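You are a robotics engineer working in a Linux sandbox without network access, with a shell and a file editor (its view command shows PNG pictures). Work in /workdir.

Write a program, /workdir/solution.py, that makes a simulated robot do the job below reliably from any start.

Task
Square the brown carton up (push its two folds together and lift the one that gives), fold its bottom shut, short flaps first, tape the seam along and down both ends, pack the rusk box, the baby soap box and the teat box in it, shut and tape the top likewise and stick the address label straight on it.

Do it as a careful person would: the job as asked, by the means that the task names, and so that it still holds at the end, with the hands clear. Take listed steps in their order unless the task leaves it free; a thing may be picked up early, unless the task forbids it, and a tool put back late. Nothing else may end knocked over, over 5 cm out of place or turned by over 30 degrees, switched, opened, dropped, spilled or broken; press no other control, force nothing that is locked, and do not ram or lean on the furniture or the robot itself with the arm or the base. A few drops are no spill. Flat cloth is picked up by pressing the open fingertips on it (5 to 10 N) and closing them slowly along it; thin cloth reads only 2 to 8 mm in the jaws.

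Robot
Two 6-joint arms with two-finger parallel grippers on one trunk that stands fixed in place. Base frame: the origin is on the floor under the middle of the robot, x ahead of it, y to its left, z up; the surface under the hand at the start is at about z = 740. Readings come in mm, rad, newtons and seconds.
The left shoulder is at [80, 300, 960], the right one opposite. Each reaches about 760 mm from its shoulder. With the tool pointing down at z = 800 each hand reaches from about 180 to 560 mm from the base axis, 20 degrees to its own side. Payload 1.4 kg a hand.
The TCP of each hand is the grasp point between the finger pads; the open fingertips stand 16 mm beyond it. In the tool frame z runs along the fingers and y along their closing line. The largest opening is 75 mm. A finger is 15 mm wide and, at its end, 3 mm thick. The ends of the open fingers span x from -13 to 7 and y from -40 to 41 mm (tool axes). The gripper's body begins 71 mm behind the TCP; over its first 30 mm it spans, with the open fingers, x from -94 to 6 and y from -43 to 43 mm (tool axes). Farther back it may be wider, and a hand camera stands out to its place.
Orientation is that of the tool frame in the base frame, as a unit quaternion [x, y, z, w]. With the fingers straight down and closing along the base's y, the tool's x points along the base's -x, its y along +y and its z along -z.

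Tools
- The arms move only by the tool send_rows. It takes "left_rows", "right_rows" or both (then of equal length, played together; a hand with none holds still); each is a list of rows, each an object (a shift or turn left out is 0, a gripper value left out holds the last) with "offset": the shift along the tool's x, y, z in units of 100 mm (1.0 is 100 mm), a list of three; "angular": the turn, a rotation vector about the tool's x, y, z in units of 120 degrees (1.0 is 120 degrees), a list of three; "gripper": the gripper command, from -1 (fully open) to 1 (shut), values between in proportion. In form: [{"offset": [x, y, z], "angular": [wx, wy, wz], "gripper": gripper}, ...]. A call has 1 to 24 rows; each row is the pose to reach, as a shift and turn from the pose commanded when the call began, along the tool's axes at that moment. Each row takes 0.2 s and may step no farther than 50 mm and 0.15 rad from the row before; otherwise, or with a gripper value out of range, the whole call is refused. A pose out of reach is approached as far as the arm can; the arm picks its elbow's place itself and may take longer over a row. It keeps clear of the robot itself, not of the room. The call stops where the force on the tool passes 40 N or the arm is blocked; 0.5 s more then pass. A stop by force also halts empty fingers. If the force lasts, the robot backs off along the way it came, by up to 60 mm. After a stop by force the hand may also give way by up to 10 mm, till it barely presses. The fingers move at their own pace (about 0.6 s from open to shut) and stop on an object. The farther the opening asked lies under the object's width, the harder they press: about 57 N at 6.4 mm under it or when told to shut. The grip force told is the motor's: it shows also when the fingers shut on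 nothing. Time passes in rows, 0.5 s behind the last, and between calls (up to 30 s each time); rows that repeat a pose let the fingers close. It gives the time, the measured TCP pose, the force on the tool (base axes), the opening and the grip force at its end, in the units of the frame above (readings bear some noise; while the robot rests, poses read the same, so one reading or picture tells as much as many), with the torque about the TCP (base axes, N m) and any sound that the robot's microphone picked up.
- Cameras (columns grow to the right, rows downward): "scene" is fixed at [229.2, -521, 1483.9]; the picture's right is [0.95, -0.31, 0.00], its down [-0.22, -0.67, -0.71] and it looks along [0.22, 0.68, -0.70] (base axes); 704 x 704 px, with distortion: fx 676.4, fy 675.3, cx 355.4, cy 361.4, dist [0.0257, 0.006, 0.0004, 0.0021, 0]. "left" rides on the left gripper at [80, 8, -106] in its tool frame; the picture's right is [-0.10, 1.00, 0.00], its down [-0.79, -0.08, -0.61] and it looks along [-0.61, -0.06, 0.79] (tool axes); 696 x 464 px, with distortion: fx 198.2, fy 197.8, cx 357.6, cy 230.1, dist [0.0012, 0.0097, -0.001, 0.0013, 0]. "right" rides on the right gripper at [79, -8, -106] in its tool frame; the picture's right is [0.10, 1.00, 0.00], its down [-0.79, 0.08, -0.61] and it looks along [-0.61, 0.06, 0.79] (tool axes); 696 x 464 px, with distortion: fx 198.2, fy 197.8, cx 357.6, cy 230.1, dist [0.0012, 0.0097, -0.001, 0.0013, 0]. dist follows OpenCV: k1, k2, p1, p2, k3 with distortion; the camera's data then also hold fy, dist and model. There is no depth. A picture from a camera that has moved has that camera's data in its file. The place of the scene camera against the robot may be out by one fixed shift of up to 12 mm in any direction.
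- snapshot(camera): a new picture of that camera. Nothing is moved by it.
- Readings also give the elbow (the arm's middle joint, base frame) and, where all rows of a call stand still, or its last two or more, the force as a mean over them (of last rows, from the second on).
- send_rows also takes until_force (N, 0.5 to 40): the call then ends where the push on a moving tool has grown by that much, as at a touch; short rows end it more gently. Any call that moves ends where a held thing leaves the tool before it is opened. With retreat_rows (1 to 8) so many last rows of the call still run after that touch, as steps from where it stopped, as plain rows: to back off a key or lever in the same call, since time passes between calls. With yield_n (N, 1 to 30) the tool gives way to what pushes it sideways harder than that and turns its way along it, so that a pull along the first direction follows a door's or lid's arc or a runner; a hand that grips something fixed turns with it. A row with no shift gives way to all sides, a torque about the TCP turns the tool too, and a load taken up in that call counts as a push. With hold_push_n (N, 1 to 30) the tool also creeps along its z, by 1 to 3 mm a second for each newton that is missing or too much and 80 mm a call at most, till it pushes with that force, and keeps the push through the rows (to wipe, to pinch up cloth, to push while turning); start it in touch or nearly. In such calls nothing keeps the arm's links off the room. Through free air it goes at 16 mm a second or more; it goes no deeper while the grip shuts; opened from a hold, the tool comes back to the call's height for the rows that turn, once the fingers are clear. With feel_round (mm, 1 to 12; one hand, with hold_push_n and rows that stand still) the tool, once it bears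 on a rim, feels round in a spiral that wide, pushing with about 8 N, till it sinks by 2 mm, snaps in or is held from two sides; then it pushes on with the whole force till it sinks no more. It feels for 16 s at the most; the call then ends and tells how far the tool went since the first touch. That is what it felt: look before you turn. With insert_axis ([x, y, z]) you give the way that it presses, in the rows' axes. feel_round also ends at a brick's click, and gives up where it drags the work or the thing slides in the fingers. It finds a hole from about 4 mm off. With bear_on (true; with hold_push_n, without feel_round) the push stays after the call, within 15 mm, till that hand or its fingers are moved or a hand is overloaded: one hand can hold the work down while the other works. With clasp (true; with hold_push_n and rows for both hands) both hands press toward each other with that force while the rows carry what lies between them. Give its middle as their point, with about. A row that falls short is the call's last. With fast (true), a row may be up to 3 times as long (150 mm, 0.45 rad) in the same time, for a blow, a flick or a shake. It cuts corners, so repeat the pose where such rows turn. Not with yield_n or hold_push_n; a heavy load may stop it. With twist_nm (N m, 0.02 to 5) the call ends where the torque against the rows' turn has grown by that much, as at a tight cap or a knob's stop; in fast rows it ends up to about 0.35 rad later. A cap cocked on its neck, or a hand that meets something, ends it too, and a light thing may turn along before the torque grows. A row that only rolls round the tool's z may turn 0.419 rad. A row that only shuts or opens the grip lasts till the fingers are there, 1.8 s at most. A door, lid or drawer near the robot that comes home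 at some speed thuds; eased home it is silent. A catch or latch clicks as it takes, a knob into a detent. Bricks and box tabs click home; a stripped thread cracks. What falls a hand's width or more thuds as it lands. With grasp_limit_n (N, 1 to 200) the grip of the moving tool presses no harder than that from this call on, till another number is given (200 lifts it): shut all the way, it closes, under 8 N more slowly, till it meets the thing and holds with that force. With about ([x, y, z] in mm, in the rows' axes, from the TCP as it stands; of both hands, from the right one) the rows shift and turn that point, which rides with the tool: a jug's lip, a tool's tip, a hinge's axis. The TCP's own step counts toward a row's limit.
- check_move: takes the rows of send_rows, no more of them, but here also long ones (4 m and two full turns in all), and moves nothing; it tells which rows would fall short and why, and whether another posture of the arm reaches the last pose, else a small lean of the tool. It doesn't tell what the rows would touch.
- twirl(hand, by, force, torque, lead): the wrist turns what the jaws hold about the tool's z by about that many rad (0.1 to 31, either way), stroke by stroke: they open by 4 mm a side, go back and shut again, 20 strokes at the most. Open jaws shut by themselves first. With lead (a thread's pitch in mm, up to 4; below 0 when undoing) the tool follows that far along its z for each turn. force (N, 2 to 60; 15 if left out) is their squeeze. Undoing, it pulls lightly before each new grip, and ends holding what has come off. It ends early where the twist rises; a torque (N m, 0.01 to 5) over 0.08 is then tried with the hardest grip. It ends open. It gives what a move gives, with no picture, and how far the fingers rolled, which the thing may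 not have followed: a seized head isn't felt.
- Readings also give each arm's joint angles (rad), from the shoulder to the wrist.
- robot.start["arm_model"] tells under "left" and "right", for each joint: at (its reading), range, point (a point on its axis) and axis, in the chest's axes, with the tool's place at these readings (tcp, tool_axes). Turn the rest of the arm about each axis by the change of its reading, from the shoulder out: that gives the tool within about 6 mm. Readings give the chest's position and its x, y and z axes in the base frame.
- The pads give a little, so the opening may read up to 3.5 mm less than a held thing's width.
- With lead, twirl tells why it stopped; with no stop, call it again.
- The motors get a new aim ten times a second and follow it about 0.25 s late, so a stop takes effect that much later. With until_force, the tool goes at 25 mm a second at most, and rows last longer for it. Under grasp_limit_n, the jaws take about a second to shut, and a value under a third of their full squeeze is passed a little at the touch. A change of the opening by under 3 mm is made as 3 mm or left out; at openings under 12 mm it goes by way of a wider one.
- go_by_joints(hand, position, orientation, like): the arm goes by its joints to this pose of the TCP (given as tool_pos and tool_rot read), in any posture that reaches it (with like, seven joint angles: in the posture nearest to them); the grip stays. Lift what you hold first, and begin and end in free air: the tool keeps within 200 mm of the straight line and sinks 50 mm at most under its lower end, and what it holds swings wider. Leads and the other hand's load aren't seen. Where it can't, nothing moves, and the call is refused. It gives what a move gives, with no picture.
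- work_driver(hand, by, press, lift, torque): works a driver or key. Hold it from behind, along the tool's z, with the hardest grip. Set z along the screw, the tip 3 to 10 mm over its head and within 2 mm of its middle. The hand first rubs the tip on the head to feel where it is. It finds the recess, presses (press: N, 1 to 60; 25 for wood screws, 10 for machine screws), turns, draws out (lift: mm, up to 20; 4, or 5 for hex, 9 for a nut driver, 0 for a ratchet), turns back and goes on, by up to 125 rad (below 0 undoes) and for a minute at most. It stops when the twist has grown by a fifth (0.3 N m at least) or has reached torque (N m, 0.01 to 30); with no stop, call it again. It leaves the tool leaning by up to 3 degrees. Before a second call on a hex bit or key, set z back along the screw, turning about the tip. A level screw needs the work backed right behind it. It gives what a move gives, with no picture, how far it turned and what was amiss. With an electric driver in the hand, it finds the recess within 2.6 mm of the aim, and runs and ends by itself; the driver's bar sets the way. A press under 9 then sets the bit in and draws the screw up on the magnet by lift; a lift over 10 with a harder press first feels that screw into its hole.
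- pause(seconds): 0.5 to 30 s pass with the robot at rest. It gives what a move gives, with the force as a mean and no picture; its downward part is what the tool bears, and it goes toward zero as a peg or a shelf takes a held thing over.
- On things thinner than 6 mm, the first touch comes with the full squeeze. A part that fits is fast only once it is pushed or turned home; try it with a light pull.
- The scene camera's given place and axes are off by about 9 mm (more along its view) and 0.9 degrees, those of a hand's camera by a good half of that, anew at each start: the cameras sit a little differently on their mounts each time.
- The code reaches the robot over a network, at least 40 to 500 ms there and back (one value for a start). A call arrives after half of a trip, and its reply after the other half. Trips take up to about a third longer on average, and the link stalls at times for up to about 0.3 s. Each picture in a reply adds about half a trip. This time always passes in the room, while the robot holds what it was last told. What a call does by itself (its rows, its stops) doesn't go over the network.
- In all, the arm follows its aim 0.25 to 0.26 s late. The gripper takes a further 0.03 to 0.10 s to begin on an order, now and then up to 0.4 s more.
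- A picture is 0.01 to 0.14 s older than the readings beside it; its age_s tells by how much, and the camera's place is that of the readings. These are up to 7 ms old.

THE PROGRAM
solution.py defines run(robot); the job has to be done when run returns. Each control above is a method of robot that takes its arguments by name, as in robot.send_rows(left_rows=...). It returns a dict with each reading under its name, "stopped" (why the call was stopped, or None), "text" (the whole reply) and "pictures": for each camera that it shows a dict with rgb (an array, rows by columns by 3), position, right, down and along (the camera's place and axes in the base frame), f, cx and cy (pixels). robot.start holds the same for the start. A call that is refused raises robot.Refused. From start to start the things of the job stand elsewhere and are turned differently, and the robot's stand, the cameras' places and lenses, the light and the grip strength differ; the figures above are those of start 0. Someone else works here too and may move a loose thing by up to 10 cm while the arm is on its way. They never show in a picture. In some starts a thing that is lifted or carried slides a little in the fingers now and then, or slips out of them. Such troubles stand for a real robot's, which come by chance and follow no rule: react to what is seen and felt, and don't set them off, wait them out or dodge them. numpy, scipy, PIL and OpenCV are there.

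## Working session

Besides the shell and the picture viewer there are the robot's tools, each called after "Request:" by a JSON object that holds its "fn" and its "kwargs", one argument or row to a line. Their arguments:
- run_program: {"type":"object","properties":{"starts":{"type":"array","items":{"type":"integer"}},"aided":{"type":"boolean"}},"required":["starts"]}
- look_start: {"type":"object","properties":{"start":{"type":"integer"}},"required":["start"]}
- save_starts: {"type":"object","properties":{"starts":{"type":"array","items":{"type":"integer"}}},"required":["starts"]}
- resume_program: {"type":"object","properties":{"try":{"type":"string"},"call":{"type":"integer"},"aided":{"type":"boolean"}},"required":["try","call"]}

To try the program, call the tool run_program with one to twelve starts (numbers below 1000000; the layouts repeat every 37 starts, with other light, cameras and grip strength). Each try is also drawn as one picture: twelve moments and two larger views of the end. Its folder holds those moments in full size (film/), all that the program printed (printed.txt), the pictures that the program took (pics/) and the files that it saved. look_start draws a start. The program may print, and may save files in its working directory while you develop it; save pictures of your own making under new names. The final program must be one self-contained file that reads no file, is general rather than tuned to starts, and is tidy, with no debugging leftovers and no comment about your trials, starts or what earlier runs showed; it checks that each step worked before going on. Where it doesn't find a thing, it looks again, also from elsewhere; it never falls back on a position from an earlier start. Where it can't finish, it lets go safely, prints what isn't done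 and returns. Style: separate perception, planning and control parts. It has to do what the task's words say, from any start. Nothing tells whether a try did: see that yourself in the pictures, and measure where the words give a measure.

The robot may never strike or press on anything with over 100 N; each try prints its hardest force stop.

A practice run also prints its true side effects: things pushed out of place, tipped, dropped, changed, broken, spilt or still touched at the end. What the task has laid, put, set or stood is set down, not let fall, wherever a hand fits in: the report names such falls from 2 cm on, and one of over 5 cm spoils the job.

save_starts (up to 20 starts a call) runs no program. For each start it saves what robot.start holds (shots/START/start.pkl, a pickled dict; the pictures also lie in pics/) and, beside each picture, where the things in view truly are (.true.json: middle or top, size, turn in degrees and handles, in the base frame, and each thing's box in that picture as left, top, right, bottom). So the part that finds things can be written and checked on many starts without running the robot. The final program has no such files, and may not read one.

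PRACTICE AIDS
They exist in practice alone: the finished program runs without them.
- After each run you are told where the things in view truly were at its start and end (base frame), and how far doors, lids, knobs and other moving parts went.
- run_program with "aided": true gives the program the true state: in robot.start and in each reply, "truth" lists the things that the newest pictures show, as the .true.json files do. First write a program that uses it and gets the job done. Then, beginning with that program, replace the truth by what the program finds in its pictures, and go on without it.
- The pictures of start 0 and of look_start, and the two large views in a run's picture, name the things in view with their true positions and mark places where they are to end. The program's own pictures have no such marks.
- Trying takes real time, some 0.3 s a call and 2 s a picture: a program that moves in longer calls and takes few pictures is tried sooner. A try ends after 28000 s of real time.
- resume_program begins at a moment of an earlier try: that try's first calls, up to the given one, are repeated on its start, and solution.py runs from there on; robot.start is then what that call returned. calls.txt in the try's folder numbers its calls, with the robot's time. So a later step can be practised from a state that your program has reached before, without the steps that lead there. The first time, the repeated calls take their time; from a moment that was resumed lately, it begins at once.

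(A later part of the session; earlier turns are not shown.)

View /workdir/m.png

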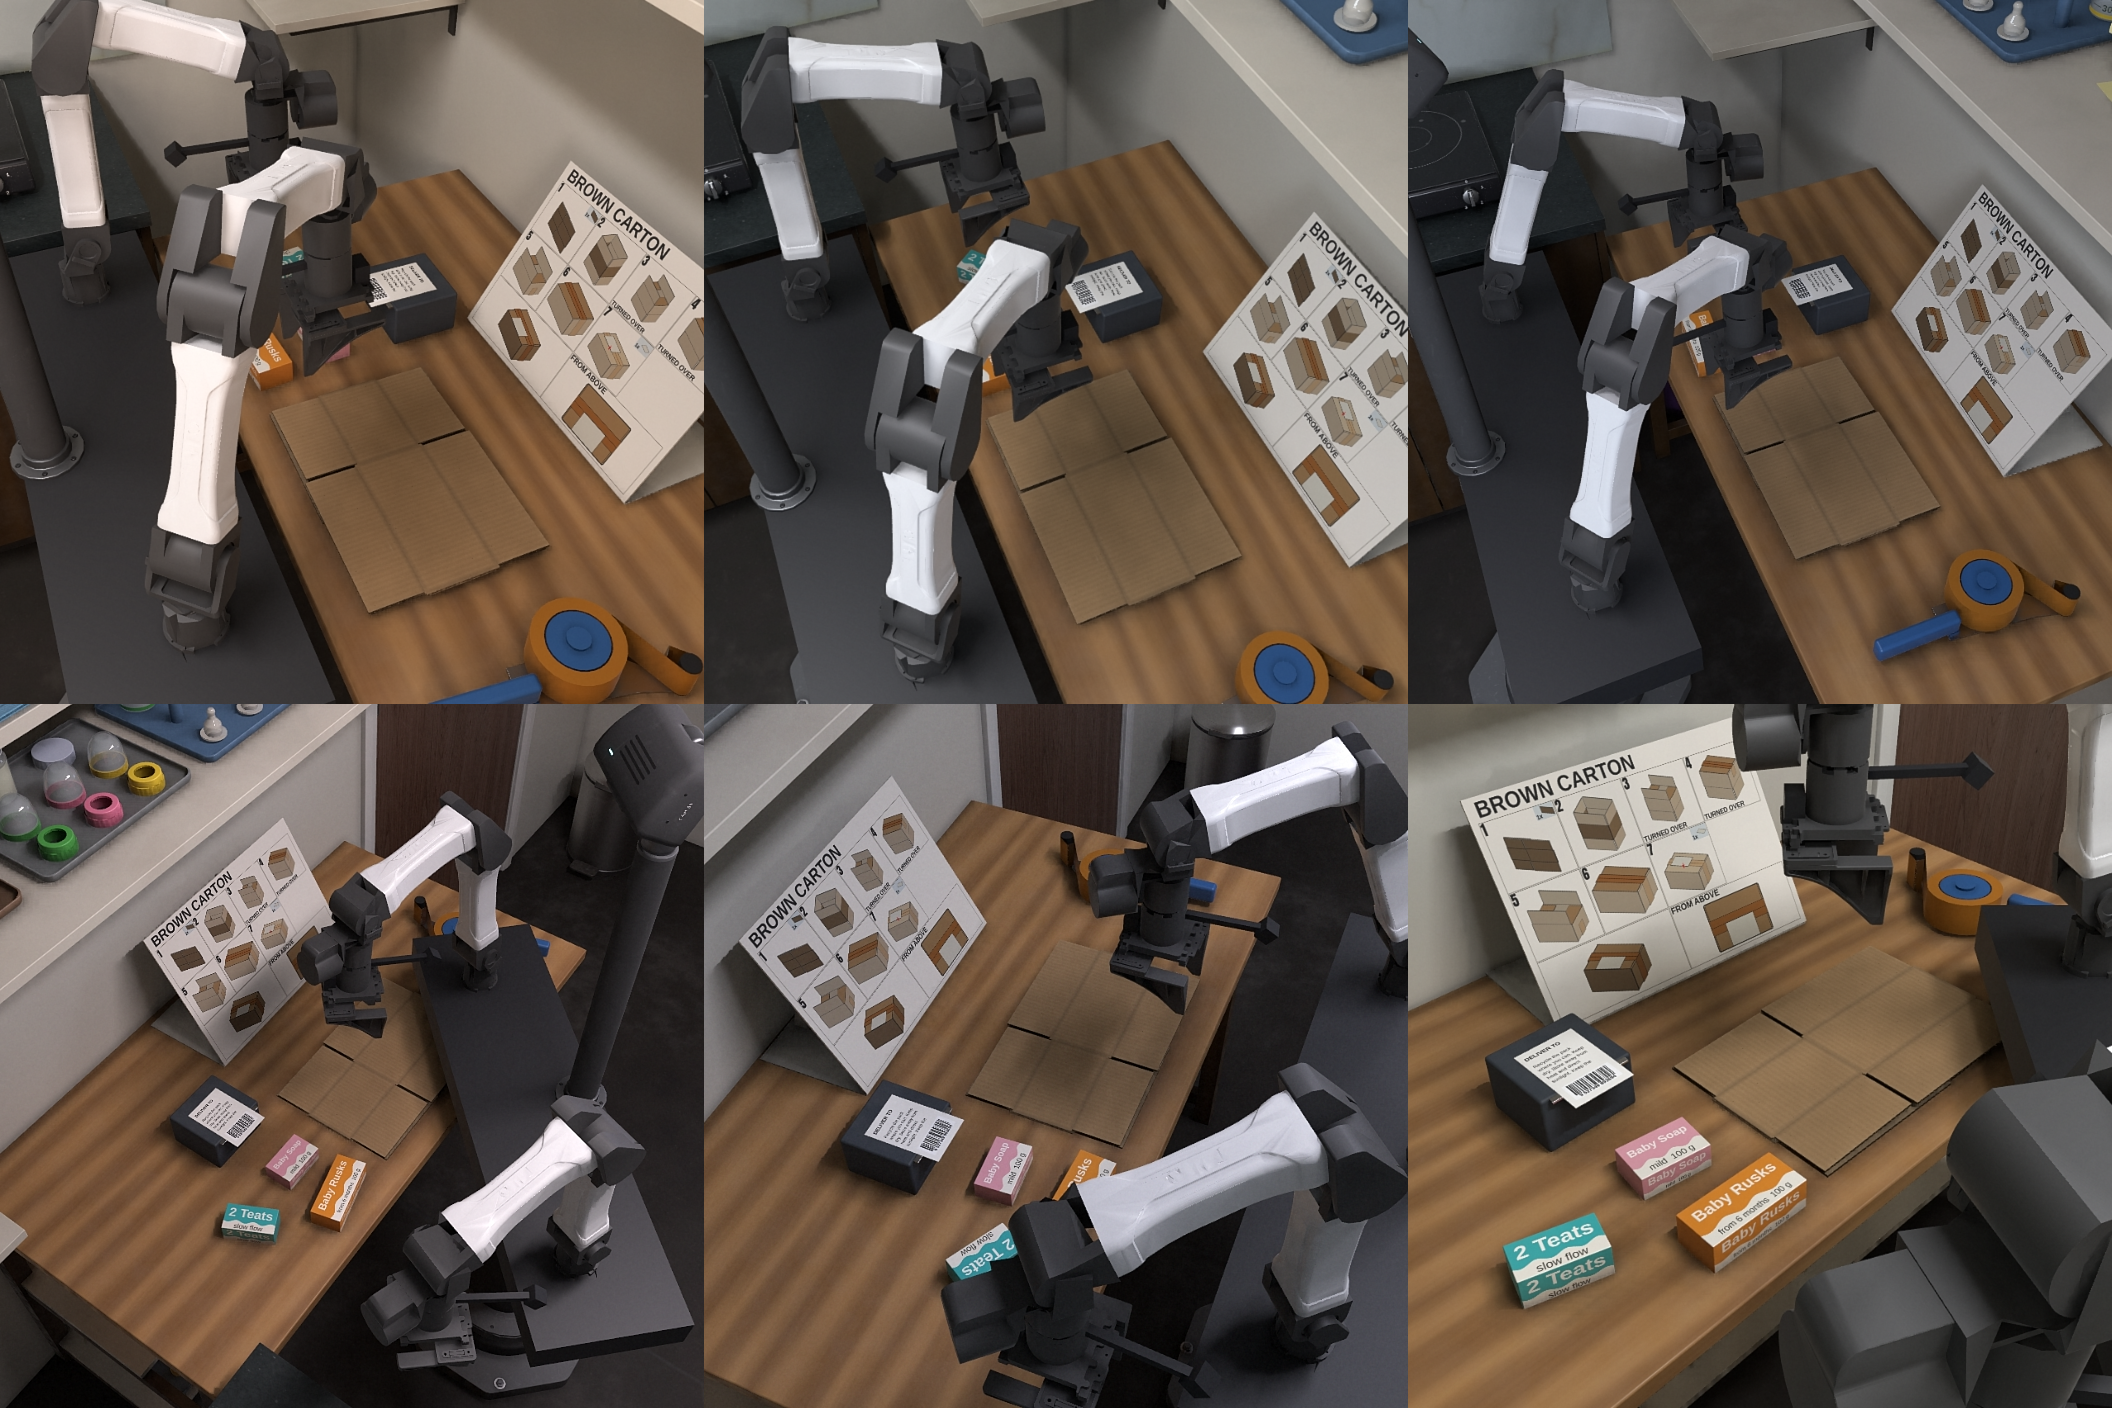

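View /workdir/m2.png

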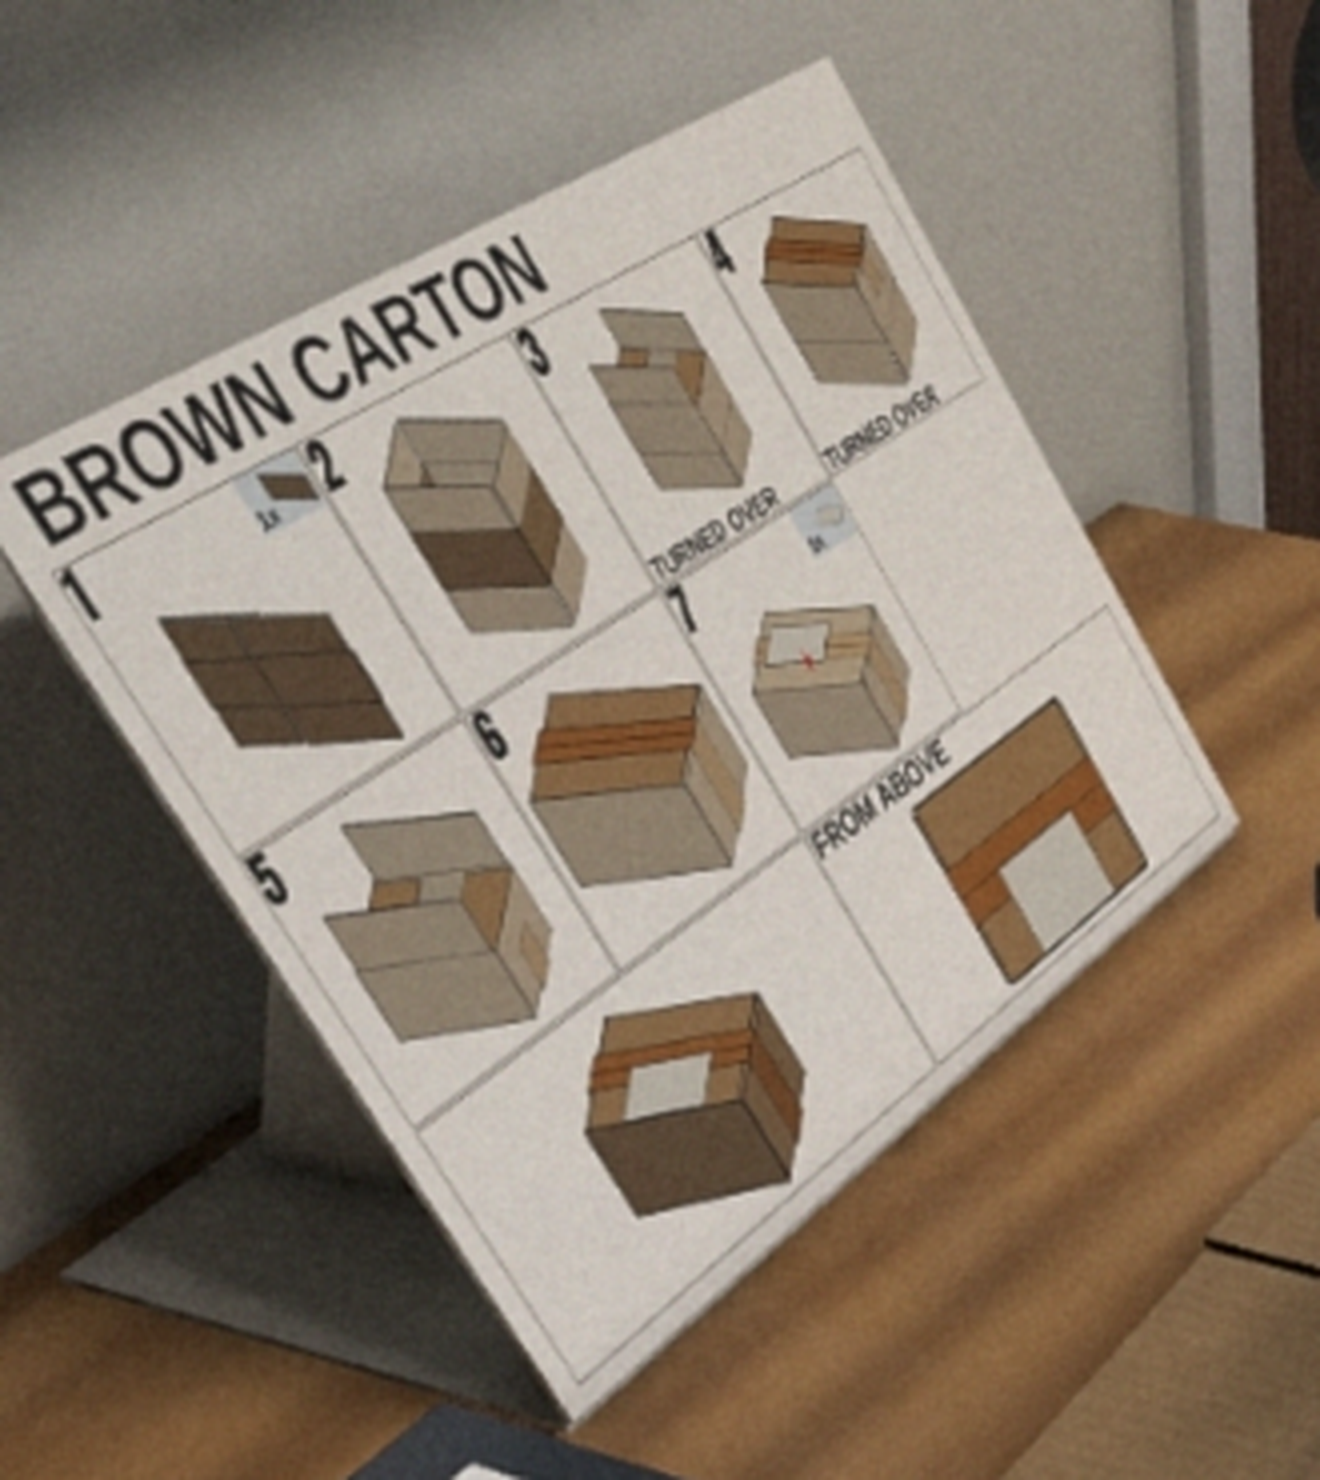

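Request:
{"fn": "look_start", "kwargs": {
  "start": 6
}}

```text
t: 0.0
left_tool_pos: [301.1, 257.1, 956.4]
left_tool_rot: [0.002, 1.0, 0.003, 0.001]
left_contact_force: [-0.4, 0.5, 0.7]
left_wrist_torque: [-0.02, -0.03, 0.01]
left_width: 75.1
left_grip_force: 0.1
left_joint angles: [0.154, 0.066, 0.0, 1.85, 1.223, 1.576, 0.15]
left_elbow: [97.0, 294.1, 1223.0]
right_tool_pos: [272.8, -29.8, 956.6]
right_tool_rot: [-0.002, 1.0, 0.002, 0.003]
right_contact_force: [-0.6, 0.1, 0.2]
right_wrist_torque: [0.0, -0.01, 0.02]
right_width: 75.1
right_grip_force: 0.1
right_joint angles: [0.812, 0.384, 0.0, 1.456, 1.295, 1.574, 0.808]
right_elbow: [142.1, -214.2, 1204.9]
chest position: [-0.0, -0.0, 960.0]
chest axes: [[1.0, 0.0004, 0.0], [-0.0004, 1.0, 0.0], [0.0, 0.0, 1.0]]
pictures: runs/003_start6/pics/000_scene.png, runs/003_start6/pics/000_right.png, runs/003_start6/pics/000_left.png
```

```bash
mkdir -p /workdir/dev && cd /workdir && cat > solution.py <<'E'
import numpy as np, os, sys, time
from scipy.spatial.transform import Rotation as Rot
def run(robot):
    print(os.getcwd(), os.path.exists('/workdir/dev'), [m for m in dir(robot) if not m.startswith('_')])
    print(robot.start.keys())
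    t=time.time()
    rows=[dict(offset=[0,-0.02*i*10,0],angular=[0,0,0],gripper=-1) for i in range(1,16)]
    r=robot.send_rows(right_rows=rows)
    print(time.time()-t, r.keys(), r['pictures'].keys()); print(r['text']); print(r.get('truth'))
    t=time.time()
    r=robot.snapshot(camera='right'); print(time.time()-t, r.keys(), r['text'])
    t=time.time()
    r=robot.check_move(right_rows=[dict(offset=[-5,0,0],angular=[0,0,0])]); print(time.time()-t, r.keys(), r['text'])
    t=time.time()
    r=robot.go_by_joints(hand='right',position=[400,-440,900],orientation=[0,1,0,0]); print(time.time()-t, r.keys(), r['text'])
    r=robot.snapshot(camera='right')
    r=robot.go_by_joints(hand='right',position=[500,-440,850],orientation=[0,1,0,0]); print(r['text'])
    r=robot.snapshot(camera='right')
    r=robot.go_by_joints(hand='right',position=[480,-330,850],orientation=Rot.from_matrix(Rot.from_euler('z',-90,degrees=True).as_matrix()@np.diag([-1,1,-1])).as_quat().tolist()); print(r['text'])
    r=robot.snapshot(camera='right')
    r=robot.snapshot(camera='scene')
    print(r.get('truth'))
    t=time.time()
    r=robot.pause(seconds=5); print(time.time()-t, r['text'])
E
```

```text
(no output)
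```

Request:
{"fn": "run_program", "kwargs": {
  "starts": [6],
  "aided": true
}}

```text
start 6: the program ran to its end; ended at 18 s after 11 calls; force stops 0; side effects: none; picture: runs/004_start6/film.png
truly, at the start (base frame, mm): brown carton middle [386.0, -45.0, 742.0], turned -90.0 degrees; rusk box middle [286.0, 178.0, 760.0], turned -86.0 degrees; brown carton inside top [341.0, -45.0, 818.0], turned -90.0 degrees; baby soap box middle [391.0, 177.0, 756.0], turned -88.0 degrees; teat box middle [388.0, 361.0, 760.0], turned -171.0 degrees; address label middle [520.0, 190.0, 815.0], turned -90.0 degrees; brown carton left bottom flap middle [301.0, -10.0, 748.0], turned to 0.0 degrees (shut 90.0, open 0.0); brown carton front bottom flap middle [297.0, -45.0, 742.0], turned to 0.0 degrees (shut 90.0, open 0.0); brown carton left wall middle [386.0, -10.0, 748.0], turned to 2.0 degrees (shut 90.0, open 0.0); brown carton back bottom flap middle [297.0, -195.0, 751.0], turned to 0.0 degrees (shut 90.0, open 0.0); brown carton back wall middle [386.0, -195.0, 751.0], turned to 178.0 degrees (shut 90.0, open 0.0); brown carton left top flap middle [471.0, -10.0, 748.0], turned to 0.0 degrees (shut 90.0, open 0.0); brown carton right bottom flap middle [301.0, -230.0, 744.0], turned to -0.0 degrees (shut 90.0, open 0.0); brown carton front top flap middle [475.0, -45.0, 742.0], turned to 0.0 degrees (shut 90.0, open 0.0); brown carton right wall middle [386.0, -230.0, 744.0], turned to 2.0 degrees (shut 90.0, open 0.0); label feeder middle [546.0, 190.0, 777.0], turned -90.0 degrees
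truly, at the end (base frame, mm): brown carton middle [386.0, -45.0, 742.0], turned -90.0 degrees; rusk box middle [286.0, 178.0, 760.0], turned -86.0 degrees; brown carton inside top [341.0, -45.0, 818.0], turned -90.0 degrees; baby soap box middle [391.0, 177.0, 756.0], turned -88.0 degrees; teat box middle [388.0, 361.0, 760.0], turned -171.0 degrees; address label middle [520.0, 190.0, 815.0], turned -90.0 degrees; brown carton right top flap middle [471.0, -230.0, 744.0], turned to -0.0 degrees (shut 90.0, open 0.0); blue tape gun middle [414.0, -451.0, 769.0], turned -6.0 degrees; brown carton back top flap middle [475.0, -195.0, 751.0], turned to 0.0 degrees (shut 90.0, open 0.0); brown carton right wall middle [386.0, -230.0, 744.0], turned to 2.0 degrees (shut 90.0, open 0.0); brown carton back wall middle [386.0, -195.0, 751.0], turned to 178.0 degrees (shut 90.0, open 0.0); brown carton right bottom flap middle [301.0, -230.0, 744.0], turned to -0.0 degrees (shut 90.0, open 0.0); brown carton back bottom flap middle [297.0, -195.0, 751.0], turned to 0.0 degrees (shut 90.0, open 0.0); brown carton front top flap middle [475.0, -45.0, 742.0], turned to 0.0 degrees (shut 90.0, open 0.0); label feeder middle [546.0, 190.0, 777.0], turned -90.0 degrees; brown carton left top flap middle [471.0, -10.0, 748.0], turned to 0.0 degrees (shut 90.0, open 0.0)
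truly, parts that move: brown carton left bottom flap turns from 90 (shut) to 0 (open) degrees: 0 at the start, 0 to 0 on the way, 0 at the end; brown carton front bottom flap turns from 90 (shut) to 0 (open) degrees: 0 at the start, 0 to 0 on the way, 0 at the end; brown carton left wall turns from 90 (shut) to 0 (open) degrees: 2 at the start, 2 to 2 on the way, 2 at the end; brown carton back bottom flap turns from 90 (shut) to 0 (open) degrees: 0 at the start, 0 to 0 on the way, 0 at the end; brown carton back wall turns from 90 (shut) to 0 (open) degrees: 178 at the start, 178 to 178 on the way, 178 at the end; brown carton left top flap turns from 90 (shut) to 0 (open) degrees: 0 at the start, 0 to 0 on the way, 0 at the end; brown carton right bottom flap turns from 90 (shut) to 0 (open) degrees: -0 at the start, -0 to -0 on the way, -0 at the end; brown carton front top flap turns from 90 (shut) to 0 (open) degrees: 0 at the start, 0 to 0 on the way, 0 at the end
.0, 798.0], 'handles': [[319.0, -458.0, 769.0]]}, {'name': 'brown carton back top flap', 'centre': [475.0, -195.0, 751.0], 'handles': [[505.0, -195.0, 751.0]], 'moves': 'turns', 'axis': [0.0, 1.0, 0.0], 'pivot': [437.0, -195.0, 751.0], 'now': 0.0, 'shut_open': [90.0, 0.0]}, {'name': 'brown carton right wall', 'centre': [386.0, -230.0, 744.0], 'moves': 'turns', 'axis': [-1.0, 0.0, 0.0], 'pivot': [386.0, -155.0, 743.0], 'now': 2.0, 'shut_open': [90.0, 0.0]}, {'name': 'brown carton back wall', 'centre': [386.0, -195.0, 751.0], 'moves': 'turns', 'axis': [-1.0, 0.0, 0.0], 'pivot': [386.0, -305.0, 749.0], 'now': 178.0, 'shut_open': [90.0, 0.0]}, {'name': 'brown carton right bottom flap', 'centre': [301.0, -230.0, 744.0], 'handles': [[271.0, -206.0, 744.0]], 'moves': 'turns', 'axis': [0.0, 1.0, -0.03], 'pivot':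 [339.0, -230.0, 744.0], 'now': -0.0, 'shut_open': [90.0, 0.0]}, {'name': 'brown carton back bottom flap', 'centre': [297.0, -195.0, 751.0], 'handles': [[267.0, -230.0, 751.0]], 'moves': 'turns', 'axis': [0.0, -1.0, 0.0], 'pivot': [335.0, -195.0, 751.0], 'now': 0.0, 'shut_open': [90.0, 0.0]}, {'name': 'brown carton front top flap', 'centre': [475.0, -45.0, 742.0], 'handles': [[505.0, -45.0, 742.0]], 'moves': 'turns', 'axis': [0.0, -1.0, 0.0], 'pivot': [437.0, -45.0, 742.0], 'now': 0.0, 'shut_open': [90.0, 0.0]}, {'name': 'label feeder', 'centre': [546.0, 190.0, 777.0], 'size': [120.0, 118.0, 75.0], 'yaw': -90.0, 'tilt': 0, 'foot_top_z': [740.0, 815.0]}, {'name': 'brown carton left top flap', 'centre': [471.0, -10.0, 748.0], 'handles': [[501.0, -10.0, 748.0]], 'moves': 'turns', 'axis': [0.0, 1.0, -0.03], 'pivot': [433.0, -10.0, 748.0], 'now': 0.0, 'shut_open': [90.0, 0.0]}]
6.159194469451904 t: 17.9
left_tool_pos: [301.2, 257.2, 956.4]
left_tool_rot: [0.002, 1.0, 0.003, 0.001]
left_contact_force: [1.1, 0.4, 0.0]
left_mean force: [0.7, 0.13, 0.61]
left_wrist_torque: [0.0, -0.03, -0.01]
left_width: 75.1
left_grip_force: 0.0
left_joint angles: [0.154, 0.066, 0.0, 1.85, 1.223, 1.578, 0.15]
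left_elbow: [97.0, 294.1, 1223.0]
right_tool_pos: [479.3, -330.0, 848.5]
right_tool_rot: [0.707, 0.707, -0.001, -0.001]
right_contact_force: [5.5, -0.7, -0.8]
right_mean force: [5.29, -1.0, -1.09]
right_wrist_torque: [0.0, 0.04, 0.04]
right_width: 75.1
right_grip_force: 0.1
right_joint angles: [-0.175, 0.681, 0.0, 1.438, 1.028, 1.571, 1.396]
right_elbow: [243.0, -332.0, 1164.9]
chest position: [-0.0, -0.0, 960.0]
chest axes: [[1.0, 0.0, 0.0], [0.0, 1.0, 0.0], [0.0, 0.0, 1.0]]
```

```bash
cd /workdir/runs/004_start6; ls -R . ; cat calls.txt; cut -c1-400 printed.txt | grep -v '^left_\|^chest' | head -70; grep -o "{'name': 'blue tape gun'[^}]*}" printed.txt
```

```text
.:
calls.txt
film
film.png
pics
printed.txt
solution.py

./film:
00_0s.png
01_0s.png
02_6s.png
03_6s.png
04_6s.png
05_12s.png
06_12s.png
07_18s.png
08_18s.png
09_18s.png
10_18s.png
11_18s.png

./pics:
000_left.json
000_left.png
000_right.json
000_right.png
000_scene.json
000_scene.png
002_right.json
002_right.png
006_right.json
006_right.png
008_right.json
008_right.png
010_right.json
010_right.png
011_scene.json
011_scene.png
1 3.8 s send_rows
2 4.2 s snapshot
3 4.8 s check_move
4 6.3 s go_by_joints
5 6.6 s snapshot
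6 8.4 s go_by_joints
7 8.8 s snapshot
8 10.7 s go_by_joints
9 11.1 s snapshot
10 11.7 s snapshot
11 17.9 s pause
/workdir/runs/004_start6 True ['Refused', 'start']
dict_keys(['stopped', 'text', 't', 'left_tool_pos', 'left_tool_rot', 'left_contact_force', 'left_wrist_torque', 'left_width', 'left_grip_force', 'left_joint angles', 'left_elbow', 'right_tool_pos', 'right_tool_rot', 'right_contact_force', 'right_wrist_torque', 'right_width', 'right_grip_force', 'right_joint angles', 'right_elbow', 'chest position', 'chest axes', 'truth', 'pictures', 'arm_model'])
4.17196798324585 dict_keys(['stopped', 'text', 't', 'left_tool_pos', 'left_tool_rot', 'left_contact_force', 'left_wrist_torque', 'left_width', 'left_grip_force', 'left_joint angles', 'left_elbow', 'right_tool_pos', 'right_tool_rot', 'right_contact_force', 'right_wrist_torque', 'right_width', 'right_grip_force', 'right_joint angles', 'right_elbow', "right joints allow a turn about the tool's z of",
t: 3.8
right_tool_pos: [272.8, -331.0, 956.1]
right_tool_rot: [0.0, 1.0, -0.002, 0.003]
right_contact_force: [-3.5, 0.3, -1.2]
right_wrist_torque: [-0.08, 0.0, -0.09]
right_width: 75.1
right_grip_force: 0.0
right_joint angles: [-0.119, -0.052, 0.0, 1.97, 1.216, 1.574, -0.119]
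right_elbow: [66.3, -301.0, 1223.8]
right joints allow a turn about the tool's z of: [2.269, -2.094]
[{'name': 'brown carton', 'centre': [386.0, -45.0, 742.0], 'size': [220.0, 101.0, 4.0], 'yaw': -90.0, 'tilt': 0, 'foot_top_z': [740.0, 743.0]}, {'name': 'rusk box', 'centre': [286.0, 178.0, 760.0], 'size': [125.0, 55.0, 40.0], 'yaw': -86.0, 'tilt': 0, 'foot_top_z': [740.0, 780.0]}, {'name': 'brown carton inside', 'top': [341.0, -45.0, 818.0], 'size': [208.0, 138.0], 'yaw': -90.0}, {'name': 'baby s
1.2304179668426514 dict_keys(['stopped', 'text', 'taken', 'truth', 'pictures']) taken
0.6964054107666016 dict_keys(['stopped', 'text', 'right hand would fall short', 'truth', 'pictures']) right hand would fall short: row 1 (row 1: joint 4 at its end (1 is at the shoulder); short by 301.0 mm and 0.0 rad; no clear posture reaches the last pose from here)
1.7180533409118652 dict_keys(['stopped', 'text', 't', 'left_tool_pos', 'left_tool_rot', 'left_contact_force', 'left_wrist_torque', 'left_width', 'left_grip_force', 'left_joint angles', 'left_elbow', 'right_tool_pos', 'right_tool_rot', 'right_contact_force', 'right_wrist_torque', 'right_width', 'right_grip_force', 'right_joint angles', 'right_elbow', 'chest position', 'chest axes', 'truth', 'pictur
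right_tool_pos: [399.9, -440.0, 900.6]
right_tool_rot: [0.001, 1.0, -0.002, 0.003]
right_contact_force: [-7.5, 3.5, -2.4]
right_wrist_torque: [0.02, -0.02, -0.09]
right_width: 75.1
right_grip_force: 0.1
right_joint angles: [-0.349, 0.552, 0.0, 1.435, 1.148, 1.574, -0.347]
right_elbow: [209.0, -353.8, 1185.1]
t: 8.4
right_tool_pos: [500.8, -441.2, 851.3]
right_tool_rot: [-0.003, 1.0, -0.004, 0.005]
right_contact_force: [-10.7, 1.8, 0.5]
right_wrist_torque: [-0.04, -0.08, 0.01]
right_width: 75.1
right_grip_force: 0.0
right_joint angles: [-0.281, 1.056, 0.0, 0.747, 1.326, 1.574, -0.288]
right_elbow: [300.0, -369.0, 1090.1]
t: 10.7
right_tool_pos: [479.5, -329.8, 848.5]
right_tool_rot: [0.707, 0.707, -0.001, -0.001]
right_contact_force: [6.2, -1.4, -1.3]
right_wrist_torque: [0.05, 0.09, 0.06]
right_width: 75.1
right_grip_force: 0.0
right_joint angles: [-0.175, 0.681, 0.0, 1.438, 1.026, 1.573, 1.396]
right_elbow: [243.0, -332.0, 1164.9]
[{'name': 'brown carton', 'centre': [386.0, -45.0, 742.0], 'size': [220.0, 101.0, 4.0], 'yaw': -90.0, 'tilt': 0, 'foot_top_z': [740.0, 743.0]}, {'name': 'rusk box', 'centre': [286.0, 178.0, 760.0], 'size': [125.0, 55.0, 40.0], 'yaw': -86.0, 'tilt': 0, 'foot_top_z': [740.0, 780.0]}, {'name': 'brown carton inside', 'top': [341.0, -45.0, 818.0], 'size': [208.0, 138.0], 'yaw': -90.0}, {'name': 'baby s
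6.159194469451904 t: 17.9
right_tool_pos: [479.3, -330.0, 848.5]
right_tool_rot: [0.707, 0.707, -0.001, -0.001]
right_contact_force: [5.5, -0.7, -0.8]
right_mean force: [5.29, -1.0, -1.09]
right_wrist_torque: [0.0, 0.04, 0.04]
right_width: 75.1
right_grip_force: 0.1
right_joint angles: [-0.175, 0.681, 0.0, 1.438, 1.028, 1.571, 1.396]
right_elbow: [243.0, -332.0, 1164.9]
{'name': 'blue tape gun', 'centre': [414.0, -451.0, 769.0], 'size': [307.0, 125.0, 58.0], 'yaw': -6.0, 'tilt': 0, 'foot_top_z': [740.0, 798.0], 'handles': [[319.0, -458.0, 769.0]]}
{'name': 'blue tape gun', 'centre': [414.0, -451.0, 769.0], 'size': [307.0, 125.0, 58.0], 'yaw': -6.0, 'tilt': 0, 'foot_top_z': [740.0, 798.0], 'handles': [[319.0, -458.0, 769.0]]}
```

```bash
cd /workdir; cat > dev/mont.py <<'E'
import sys
from PIL import Image
def mont(paths,out='/workdir/m.png',cols=2,scale=1.0,crop=None):
    ims=[Image.open(p).convert('RGB') for p in paths]
    if crop: ims=[im.crop(crop) for im in ims]
    ims=[im.resize((int(im.width*scale),int(im.height*scale)),Image.LANCZOS) for im in ims]
    w=max(i.width for i in ims);h=max(i.height for i in ims)
    rows=(len(ims)+cols-1)//cols
    W=Image.new('RGB',(w*cols,h*rows))
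    for i,im in enumerate(ims): W.paste(im,((i%cols)*w,(i//cols)*h))
    W.save(out)
if __name__=='__main__':
    import argparse
    a=argparse.ArgumentParser();a.add_argument('p',nargs='+');a.add_argument('-c',type=int,default=2);a.add_argument('-s',type=float,default=1);a.add_argument('-o',default='/workdir/m.png');a.add_argument('-k',default=None)
    a=a.parse_args();mont(a.p,a.o,a.c,a.s,tuple(map(int,a.k.split(','))) if a.k else None)
E
cd runs/004_start6/pics; python3 /workdir/dev/mont.py 002_right.png 006_right.png 008_right.png 010_right.png -s 1.4
```

```text
(no output)
```

View /workdir/m.png

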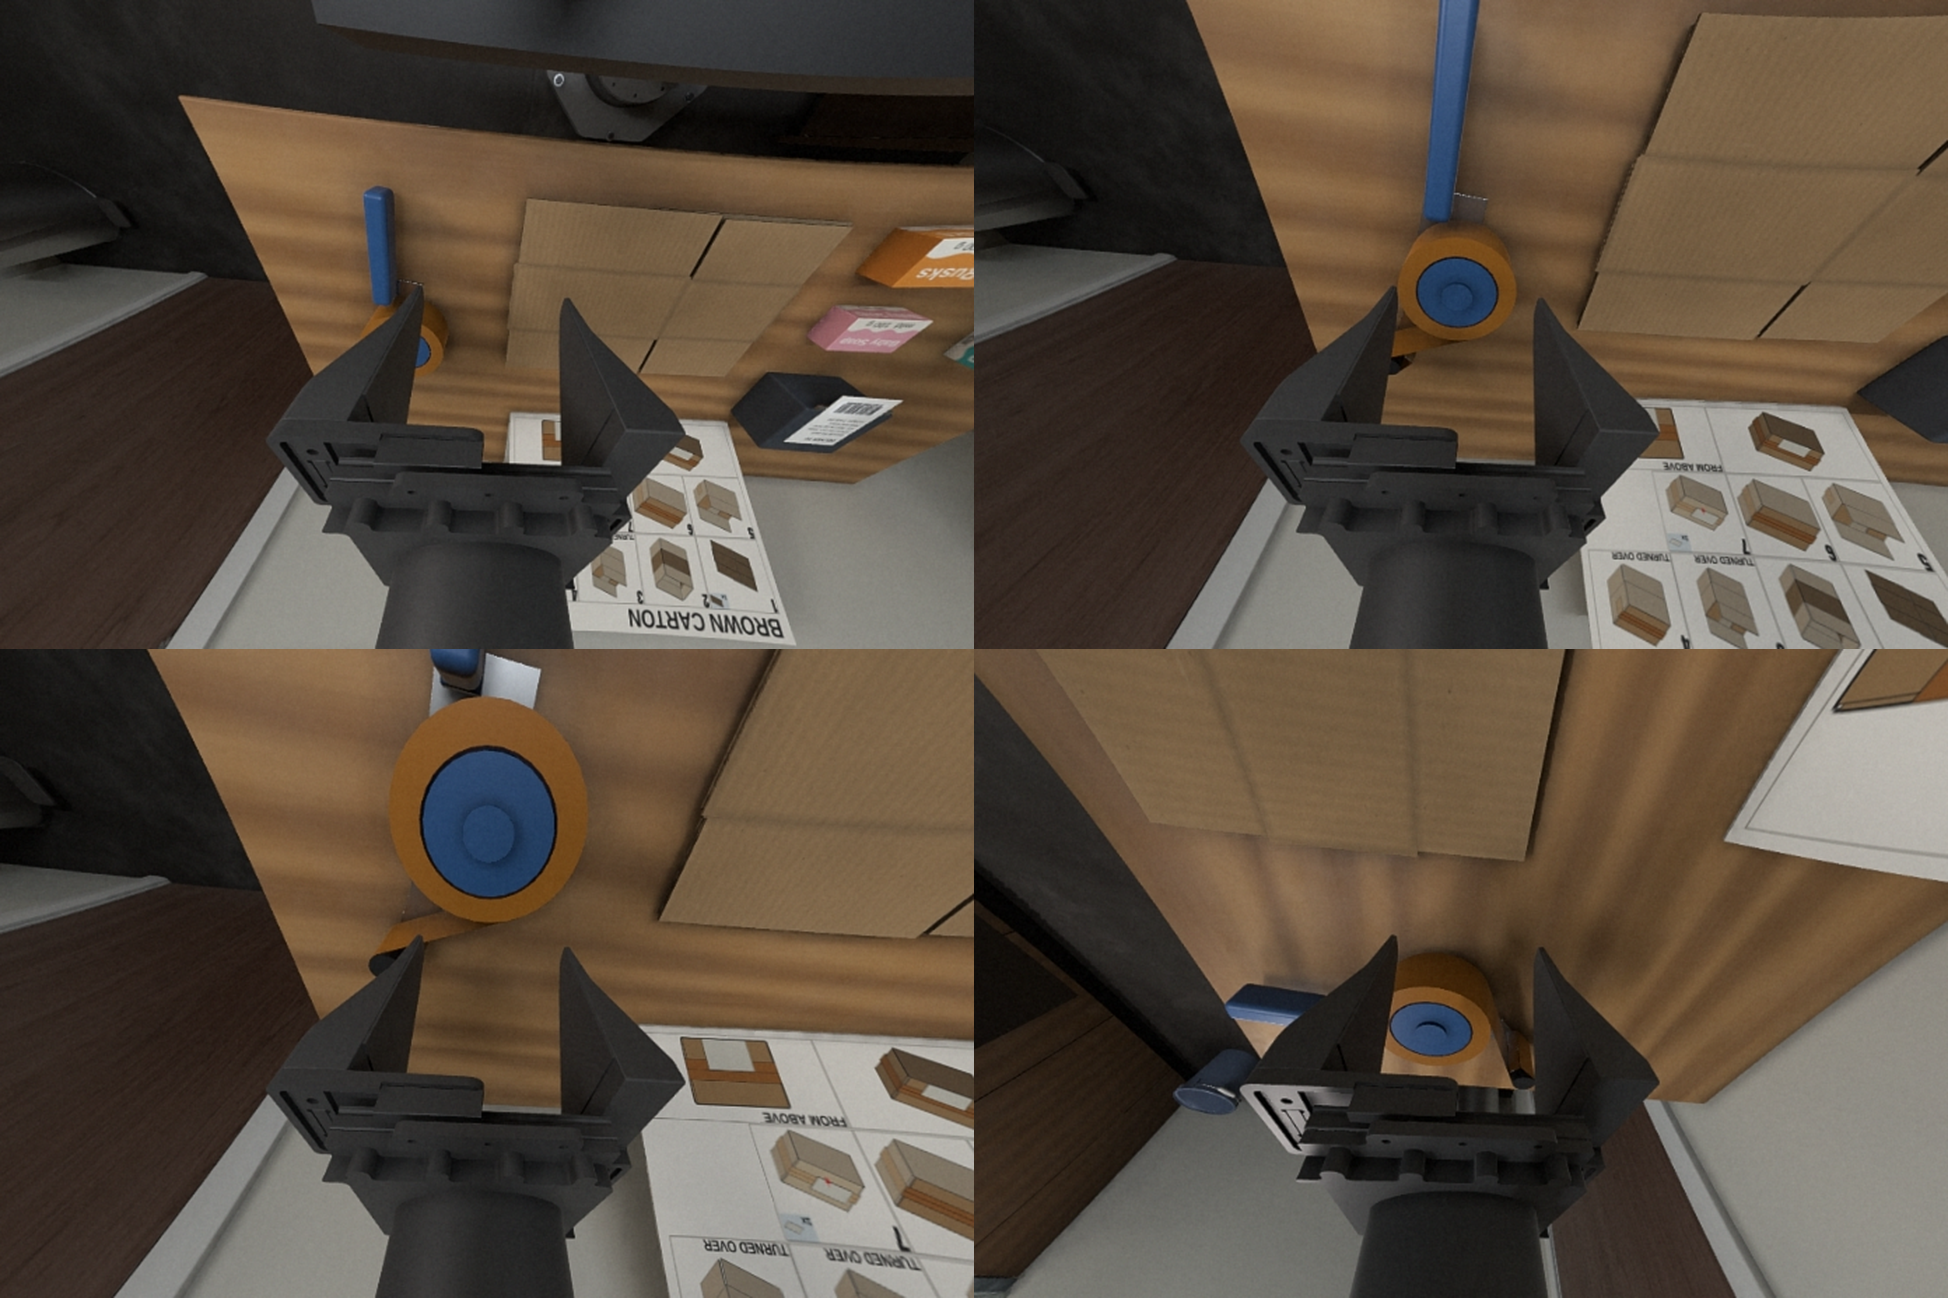

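View /workdir/runs/004_start6/film.png

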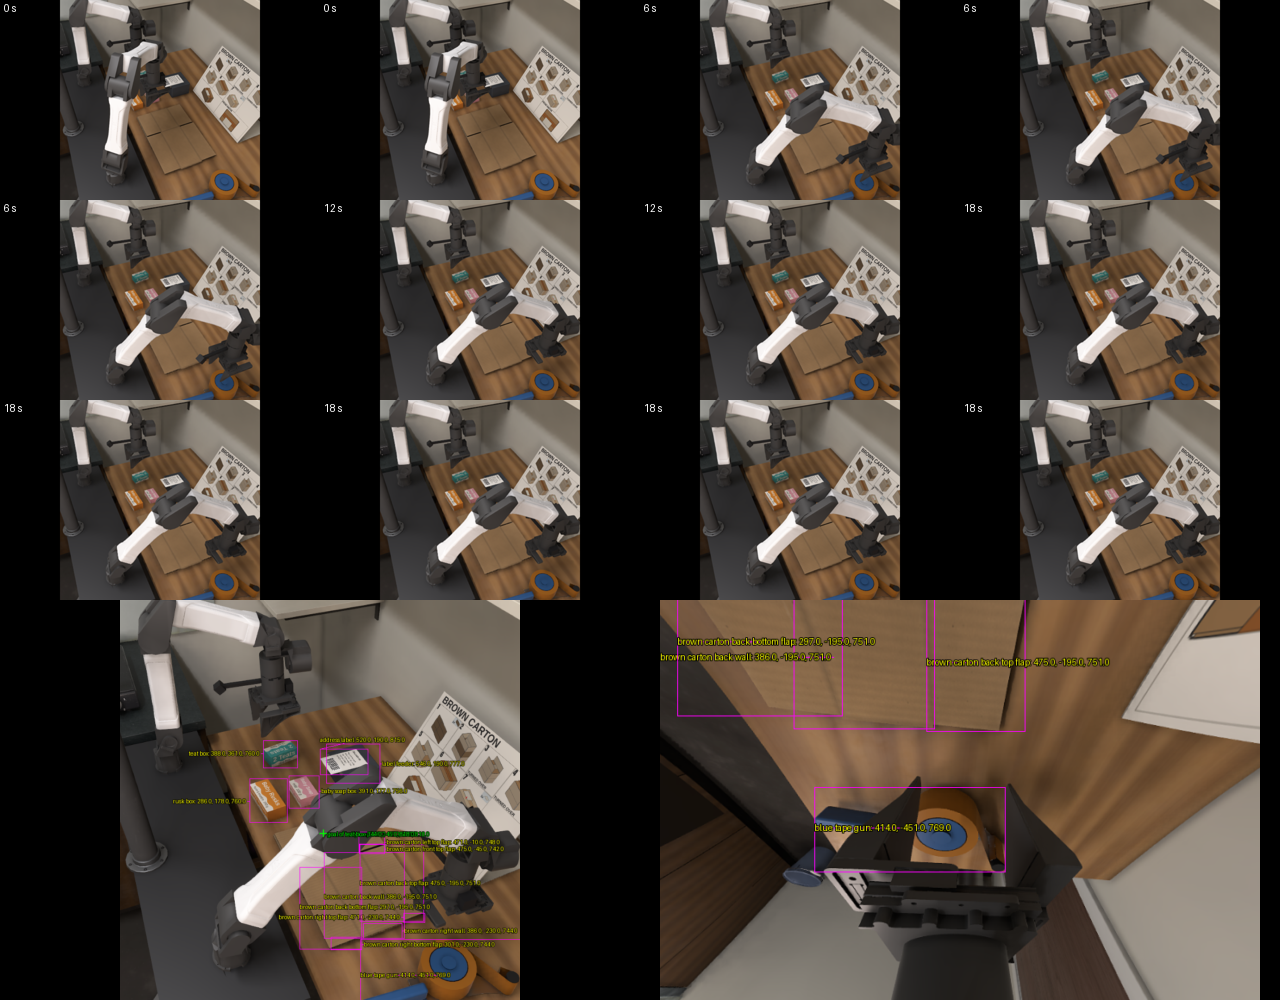

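```bash
cd /workdir; cat > dev/kin.py <<'E'
import numpy as np
from scipy.spatial.transform import Rotation as Rot
X,Y,Z=np.eye(3)
def unit(v): v=np.asarray(v,float); return v/np.linalg.norm(v)
def rot(axis,deg): return Rot.from_rotvec(unit(axis)*np.radians(deg)).as_matrix()
def pose(p,R=np.eye(3)):
    T=np.eye(4);T[:3,:3]=R;T[:3,3]=p;return T
def inv(T): return pose(-T[:3,:3].T@T[:3,3],T[:3,:3].T)
def app(T,p): return np.asarray(p,float)@T[:3,:3].T+T[:3,3]
def frame(z,x):
    z=unit(z);x=unit(np.asarray(x,float)-np.dot(x,z)*z);return np.column_stack([x,np.cross(z,x),z])
SIDE={'left':1,'right':-1}
UP,FORE,WR,HAND,OFF=264.0,252.2,74.0,166.3,44.0
LO=np.array([-2.583,-1.536,0.035,-1.536,0.035,-2.059]);HI=np.array([3.019,2.059,3.054,1.536,3.107,2.059])
BEND=1.9113-np.pi/2-np.arctan2(25.2,250.95)
def ik(hand,T):
    s=SIDE[hand];R=T[:3,:3]
    w=T[:3,3]-HAND*R[:,2]-OFF*R[:,0]-np.array([60,300*s,960.])
    az=np.arctan2(w[1],w[0]);r=np.array([np.cos(az),np.sin(az),0]);n=np.cross(Z,r)
    z=R[:,2];pitch=np.arctan2(z@r,z[2])%(2*np.pi)   # from up, toward r
    if pitch>1.5*np.pi+0.5: pitch-=2*np.pi
    d=np.sin(pitch)*r+np.cos(pitch)*Z
    yaw=np.arcsin(np.clip(z@n,-1,1))
    a=w-WR*d-20*r;ar,az_=a@r,a[2];D=np.hypot(ar,az_)
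    c=(D*D-UP*UP-FORE*FORE)/(2*UP*FORE);short=max(0,D-UP-FORE)
    e=np.arccos(np.clip(c,-1,1))
    q1=np.arctan2(ar,az_)-np.arctan2(FORE*np.sin(e),UP+FORE*np.cos(e))
    q2=e+BEND;q3=pitch-q1-q2
    x0=np.cross(n,d);y0=np.cross(z,x0)
    roll=np.arctan2(R[:,0]@y0,R[:,0]@x0)
    return np.array([-s*az,q1,q2,q3,np.pi/2+s*yaw,-s*roll*-1]),short
def margin(hand,T):
    q,short=ik(hand,T)
    m=np.minimum(q-LO,HI-q); m[2]=min(m[2],q[2]-BEND)
    return (-short/100 if short>0 else m.min()),int(m.argmin())
def links(hand,T):
    q,_=ik(hand,T);s=SIDE[hand];az=-s*q[0];r=np.array([np.cos(az),np.sin(az),0])
    sh=np.array([60,300*s,960.])+20*r
    f=lambda a:np.sin(a)*r+np.cos(a)*Z
    el=sh+UP*f(q[1]);w4=el+FORE*f(q[1]+q[2]-BEND);w5=w4+WR*f(q[1]+q[2]+q[3])
    return sh,el,w4,w5
E
python3 - <<'E'
import sys;sys.path.insert(0,'dev')
from kin import *
import pickle
np.set_printoptions(precision=3,suppress=True)
for i in [0,10,18]:
    s=pickle.load(open(f'shots/{i}/start.pkl','rb'))
    for h in SIDE:
        T=pose(s[h+'_tool_pos'],Rot.from_quat(s[h+'_tool_rot']).as_matrix())
        print(ik(h,T)[0],np.delete(s[h+'_joint angles'],2))
T=pose([479.3, -330.0, 848.5],Rot.from_quat([0.707, 0.707, -0.001, -0.001]).as_matrix());print(ik('right',T),[-0.175, 0.681, 0.0, 1.438, 1.028, 1.571, 1.396])
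for i in range(37):
    s=pickle.load(open(f'shots/{i}/start.pkl','rb'))
    p=s['pictures']
    if i<6: print(i,[(c,p[c]['f'],p[c]['cx'],p[c]['cy'],p[c]['dist'].tolist(),p[c]['model'],p[c]['rgb'].shape) for c in p])
    if i<6:
      for h in SIDE:
        T=pose(s[h+'_tool_pos'],Rot.from_quat(s[h+'_tool_rot']).as_matrix())
        print('   ',app(inv(T),p[h]['position']),T[:3,:3].T@p[h]['along'],T[:3,:3].T@p[h]['right'])
E
```

```text
[-0.018 -0.132  2.043  1.23   1.575  0.022] [-0.017 -0.133  2.044  1.23   1.574 -0.021]
[ 0.92   0.599  1.135  1.402  1.574 -0.914] [0.92  0.599 1.134 1.403 1.576 0.915]
[-0.707  0.063  1.691  1.383  1.58   0.703] [-0.707  0.065  1.689  1.382  1.58  -0.703]
[ 0.595  0.371  1.475  1.292  1.576 -0.591] [0.595 0.37  1.477 1.292 1.576 0.592]
[-0.433  0.095  1.828  1.217  1.579  0.427] [-0.435  0.096  1.827  1.218  1.578 -0.429]
[ 0.485  0.174  1.649  1.319  1.565 -0.479] [0.485 0.175 1.646 1.321 1.566 0.48 ]
(array([-0.174,  0.68 ,  1.439,  1.025,  1.571, -1.396]), 0) [-0.175, 0.681, 0.0, 1.438, 1.028, 1.571, 1.396]
0 [('scene', 676.4, 355.4, 361.4, [0.0257, 0.006, 0.0004, 0.0021, 0.0], 'radial', (704, 704, 3)), ('right', 198.2, 357.6, 230.1, [0.0012, 0.0097, -0.001, 0.0013, 0.0], 'radial', (464, 696, 3)), ('left', 198.2, 357.6, 230.1, [0.0012, 0.0097, -0.001, 0.0013, 0.0], 'radial', (464, 696, 3))]
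    [  79.029    7.409 -106.371] [-0.61 -0.06  0.79] [-0.097  0.995  0.   ]
    [  79.315   -8.709 -106.796] [-0.611  0.057  0.79 ] [0.096 0.995 0.002]
1 [('scene', 816.2, 355.4, 361.4, [0.0257, 0.006, 0.0004, 0.0021, 0.0], 'radial', (704, 704, 3)), ('right', 198.2, 357.6, 230.1, [0.0012, 0.0097, -0.001, 0.0013, 0.0], 'radial', (464, 696, 3)), ('left', 198.2, 357.6, 230.1, [0.0012, 0.0097, -0.001, 0.0013, 0.0], 'radial', (464, 696, 3))]
    [  78.836    7.476 -106.423] [-0.608 -0.058  0.791] [-0.097  0.995 -0.001]
    [  79.044   -8.986 -106.716] [-0.609  0.061  0.791] [ 0.096  0.995 -0.002]
2 [('scene', 610.5, 355.4, 361.4, [0.0257, 0.006, 0.0004, 0.0021, 0.0], 'radial', (704, 704, 3)), ('right', 198.2, 357.6, 230.1, [0.0012, 0.0097, -0.001, 0.0013, 0.0], 'radial', (464, 696, 3)), ('left', 198.2, 357.6, 230.1, [0.0012, 0.0097, -0.001, 0.0013, 0.0], 'radial', (464, 696, 3))]
    [  79.229    7.409 -106.371] [-0.61  -0.059  0.79 ] [-0.097  0.995 -0.   ]
    [  79.287   -9.283 -106.943] [-0.61   0.063  0.79 ] [ 0.1    0.995 -0.002]
3 [('scene', 758.5, 355.4, 361.4, [0.0257, 0.006, 0.0004, 0.0021, 0.0], 'radial', (704, 704, 3)), ('right', 198.2, 357.6, 230.1, [0.0012, 0.0097, -0.001, 0.0013, 0.0], 'radial', (464, 696, 3)), ('left', 198.2, 357.6, 230.1, [0.0012, 0.0097, -0.001, 0.0013, 0.0], 'radial', (464, 696, 3))]
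    [  79.051    7.662 -106.384] [-0.609 -0.06   0.791] [-0.096  0.995  0.002]
    [  79.672   -9.082 -106.799] [-0.61   0.059  0.791] [0.098 0.995 0.002]
4 [('scene', 712.7, 355.4, 361.4, [0.0257, 0.006, 0.0004, 0.0021, 0.0], 'radial', (704, 704, 3)), ('right', 198.2, 357.6, 230.1, [0.0012, 0.0097, -0.001, 0.0013, 0.0], 'radial', (464, 696, 3)), ('left', 198.2, 357.6, 230.1, [0.0012, 0.0097, -0.001, 0.0013, 0.0], 'radial', (464, 696, 3))]
    [  79.983    7.771 -105.537] [-0.611 -0.062  0.789] [-0.099  0.995  0.002]
    [  78.9    -8.65 -106.8 ] [-0.609  0.059  0.791] [ 0.095  0.995 -0.001]
5 [('scene', 616.5, 355.4, 361.4, [0.0257, 0.006, 0.0004, 0.0021, 0.0], 'radial', (704, 704, 3)), ('right', 198.2, 357.6, 230.1, [0.0012, 0.0097, -0.001, 0.0013, 0.0], 'radial', (464, 696, 3)), ('left', 198.2, 357.6, 230.1, [0.0012, 0.0097, -0.001, 0.0013, 0.0], 'radial', (464, 696, 3))]
    [  78.846    7.314 -106.615] [-0.61  -0.059  0.791] [-0.096  0.995  0.001]
    [  79.416   -8.722 -106.478] [-0.611  0.059  0.789] [0.096 0.995 0.   ]
```

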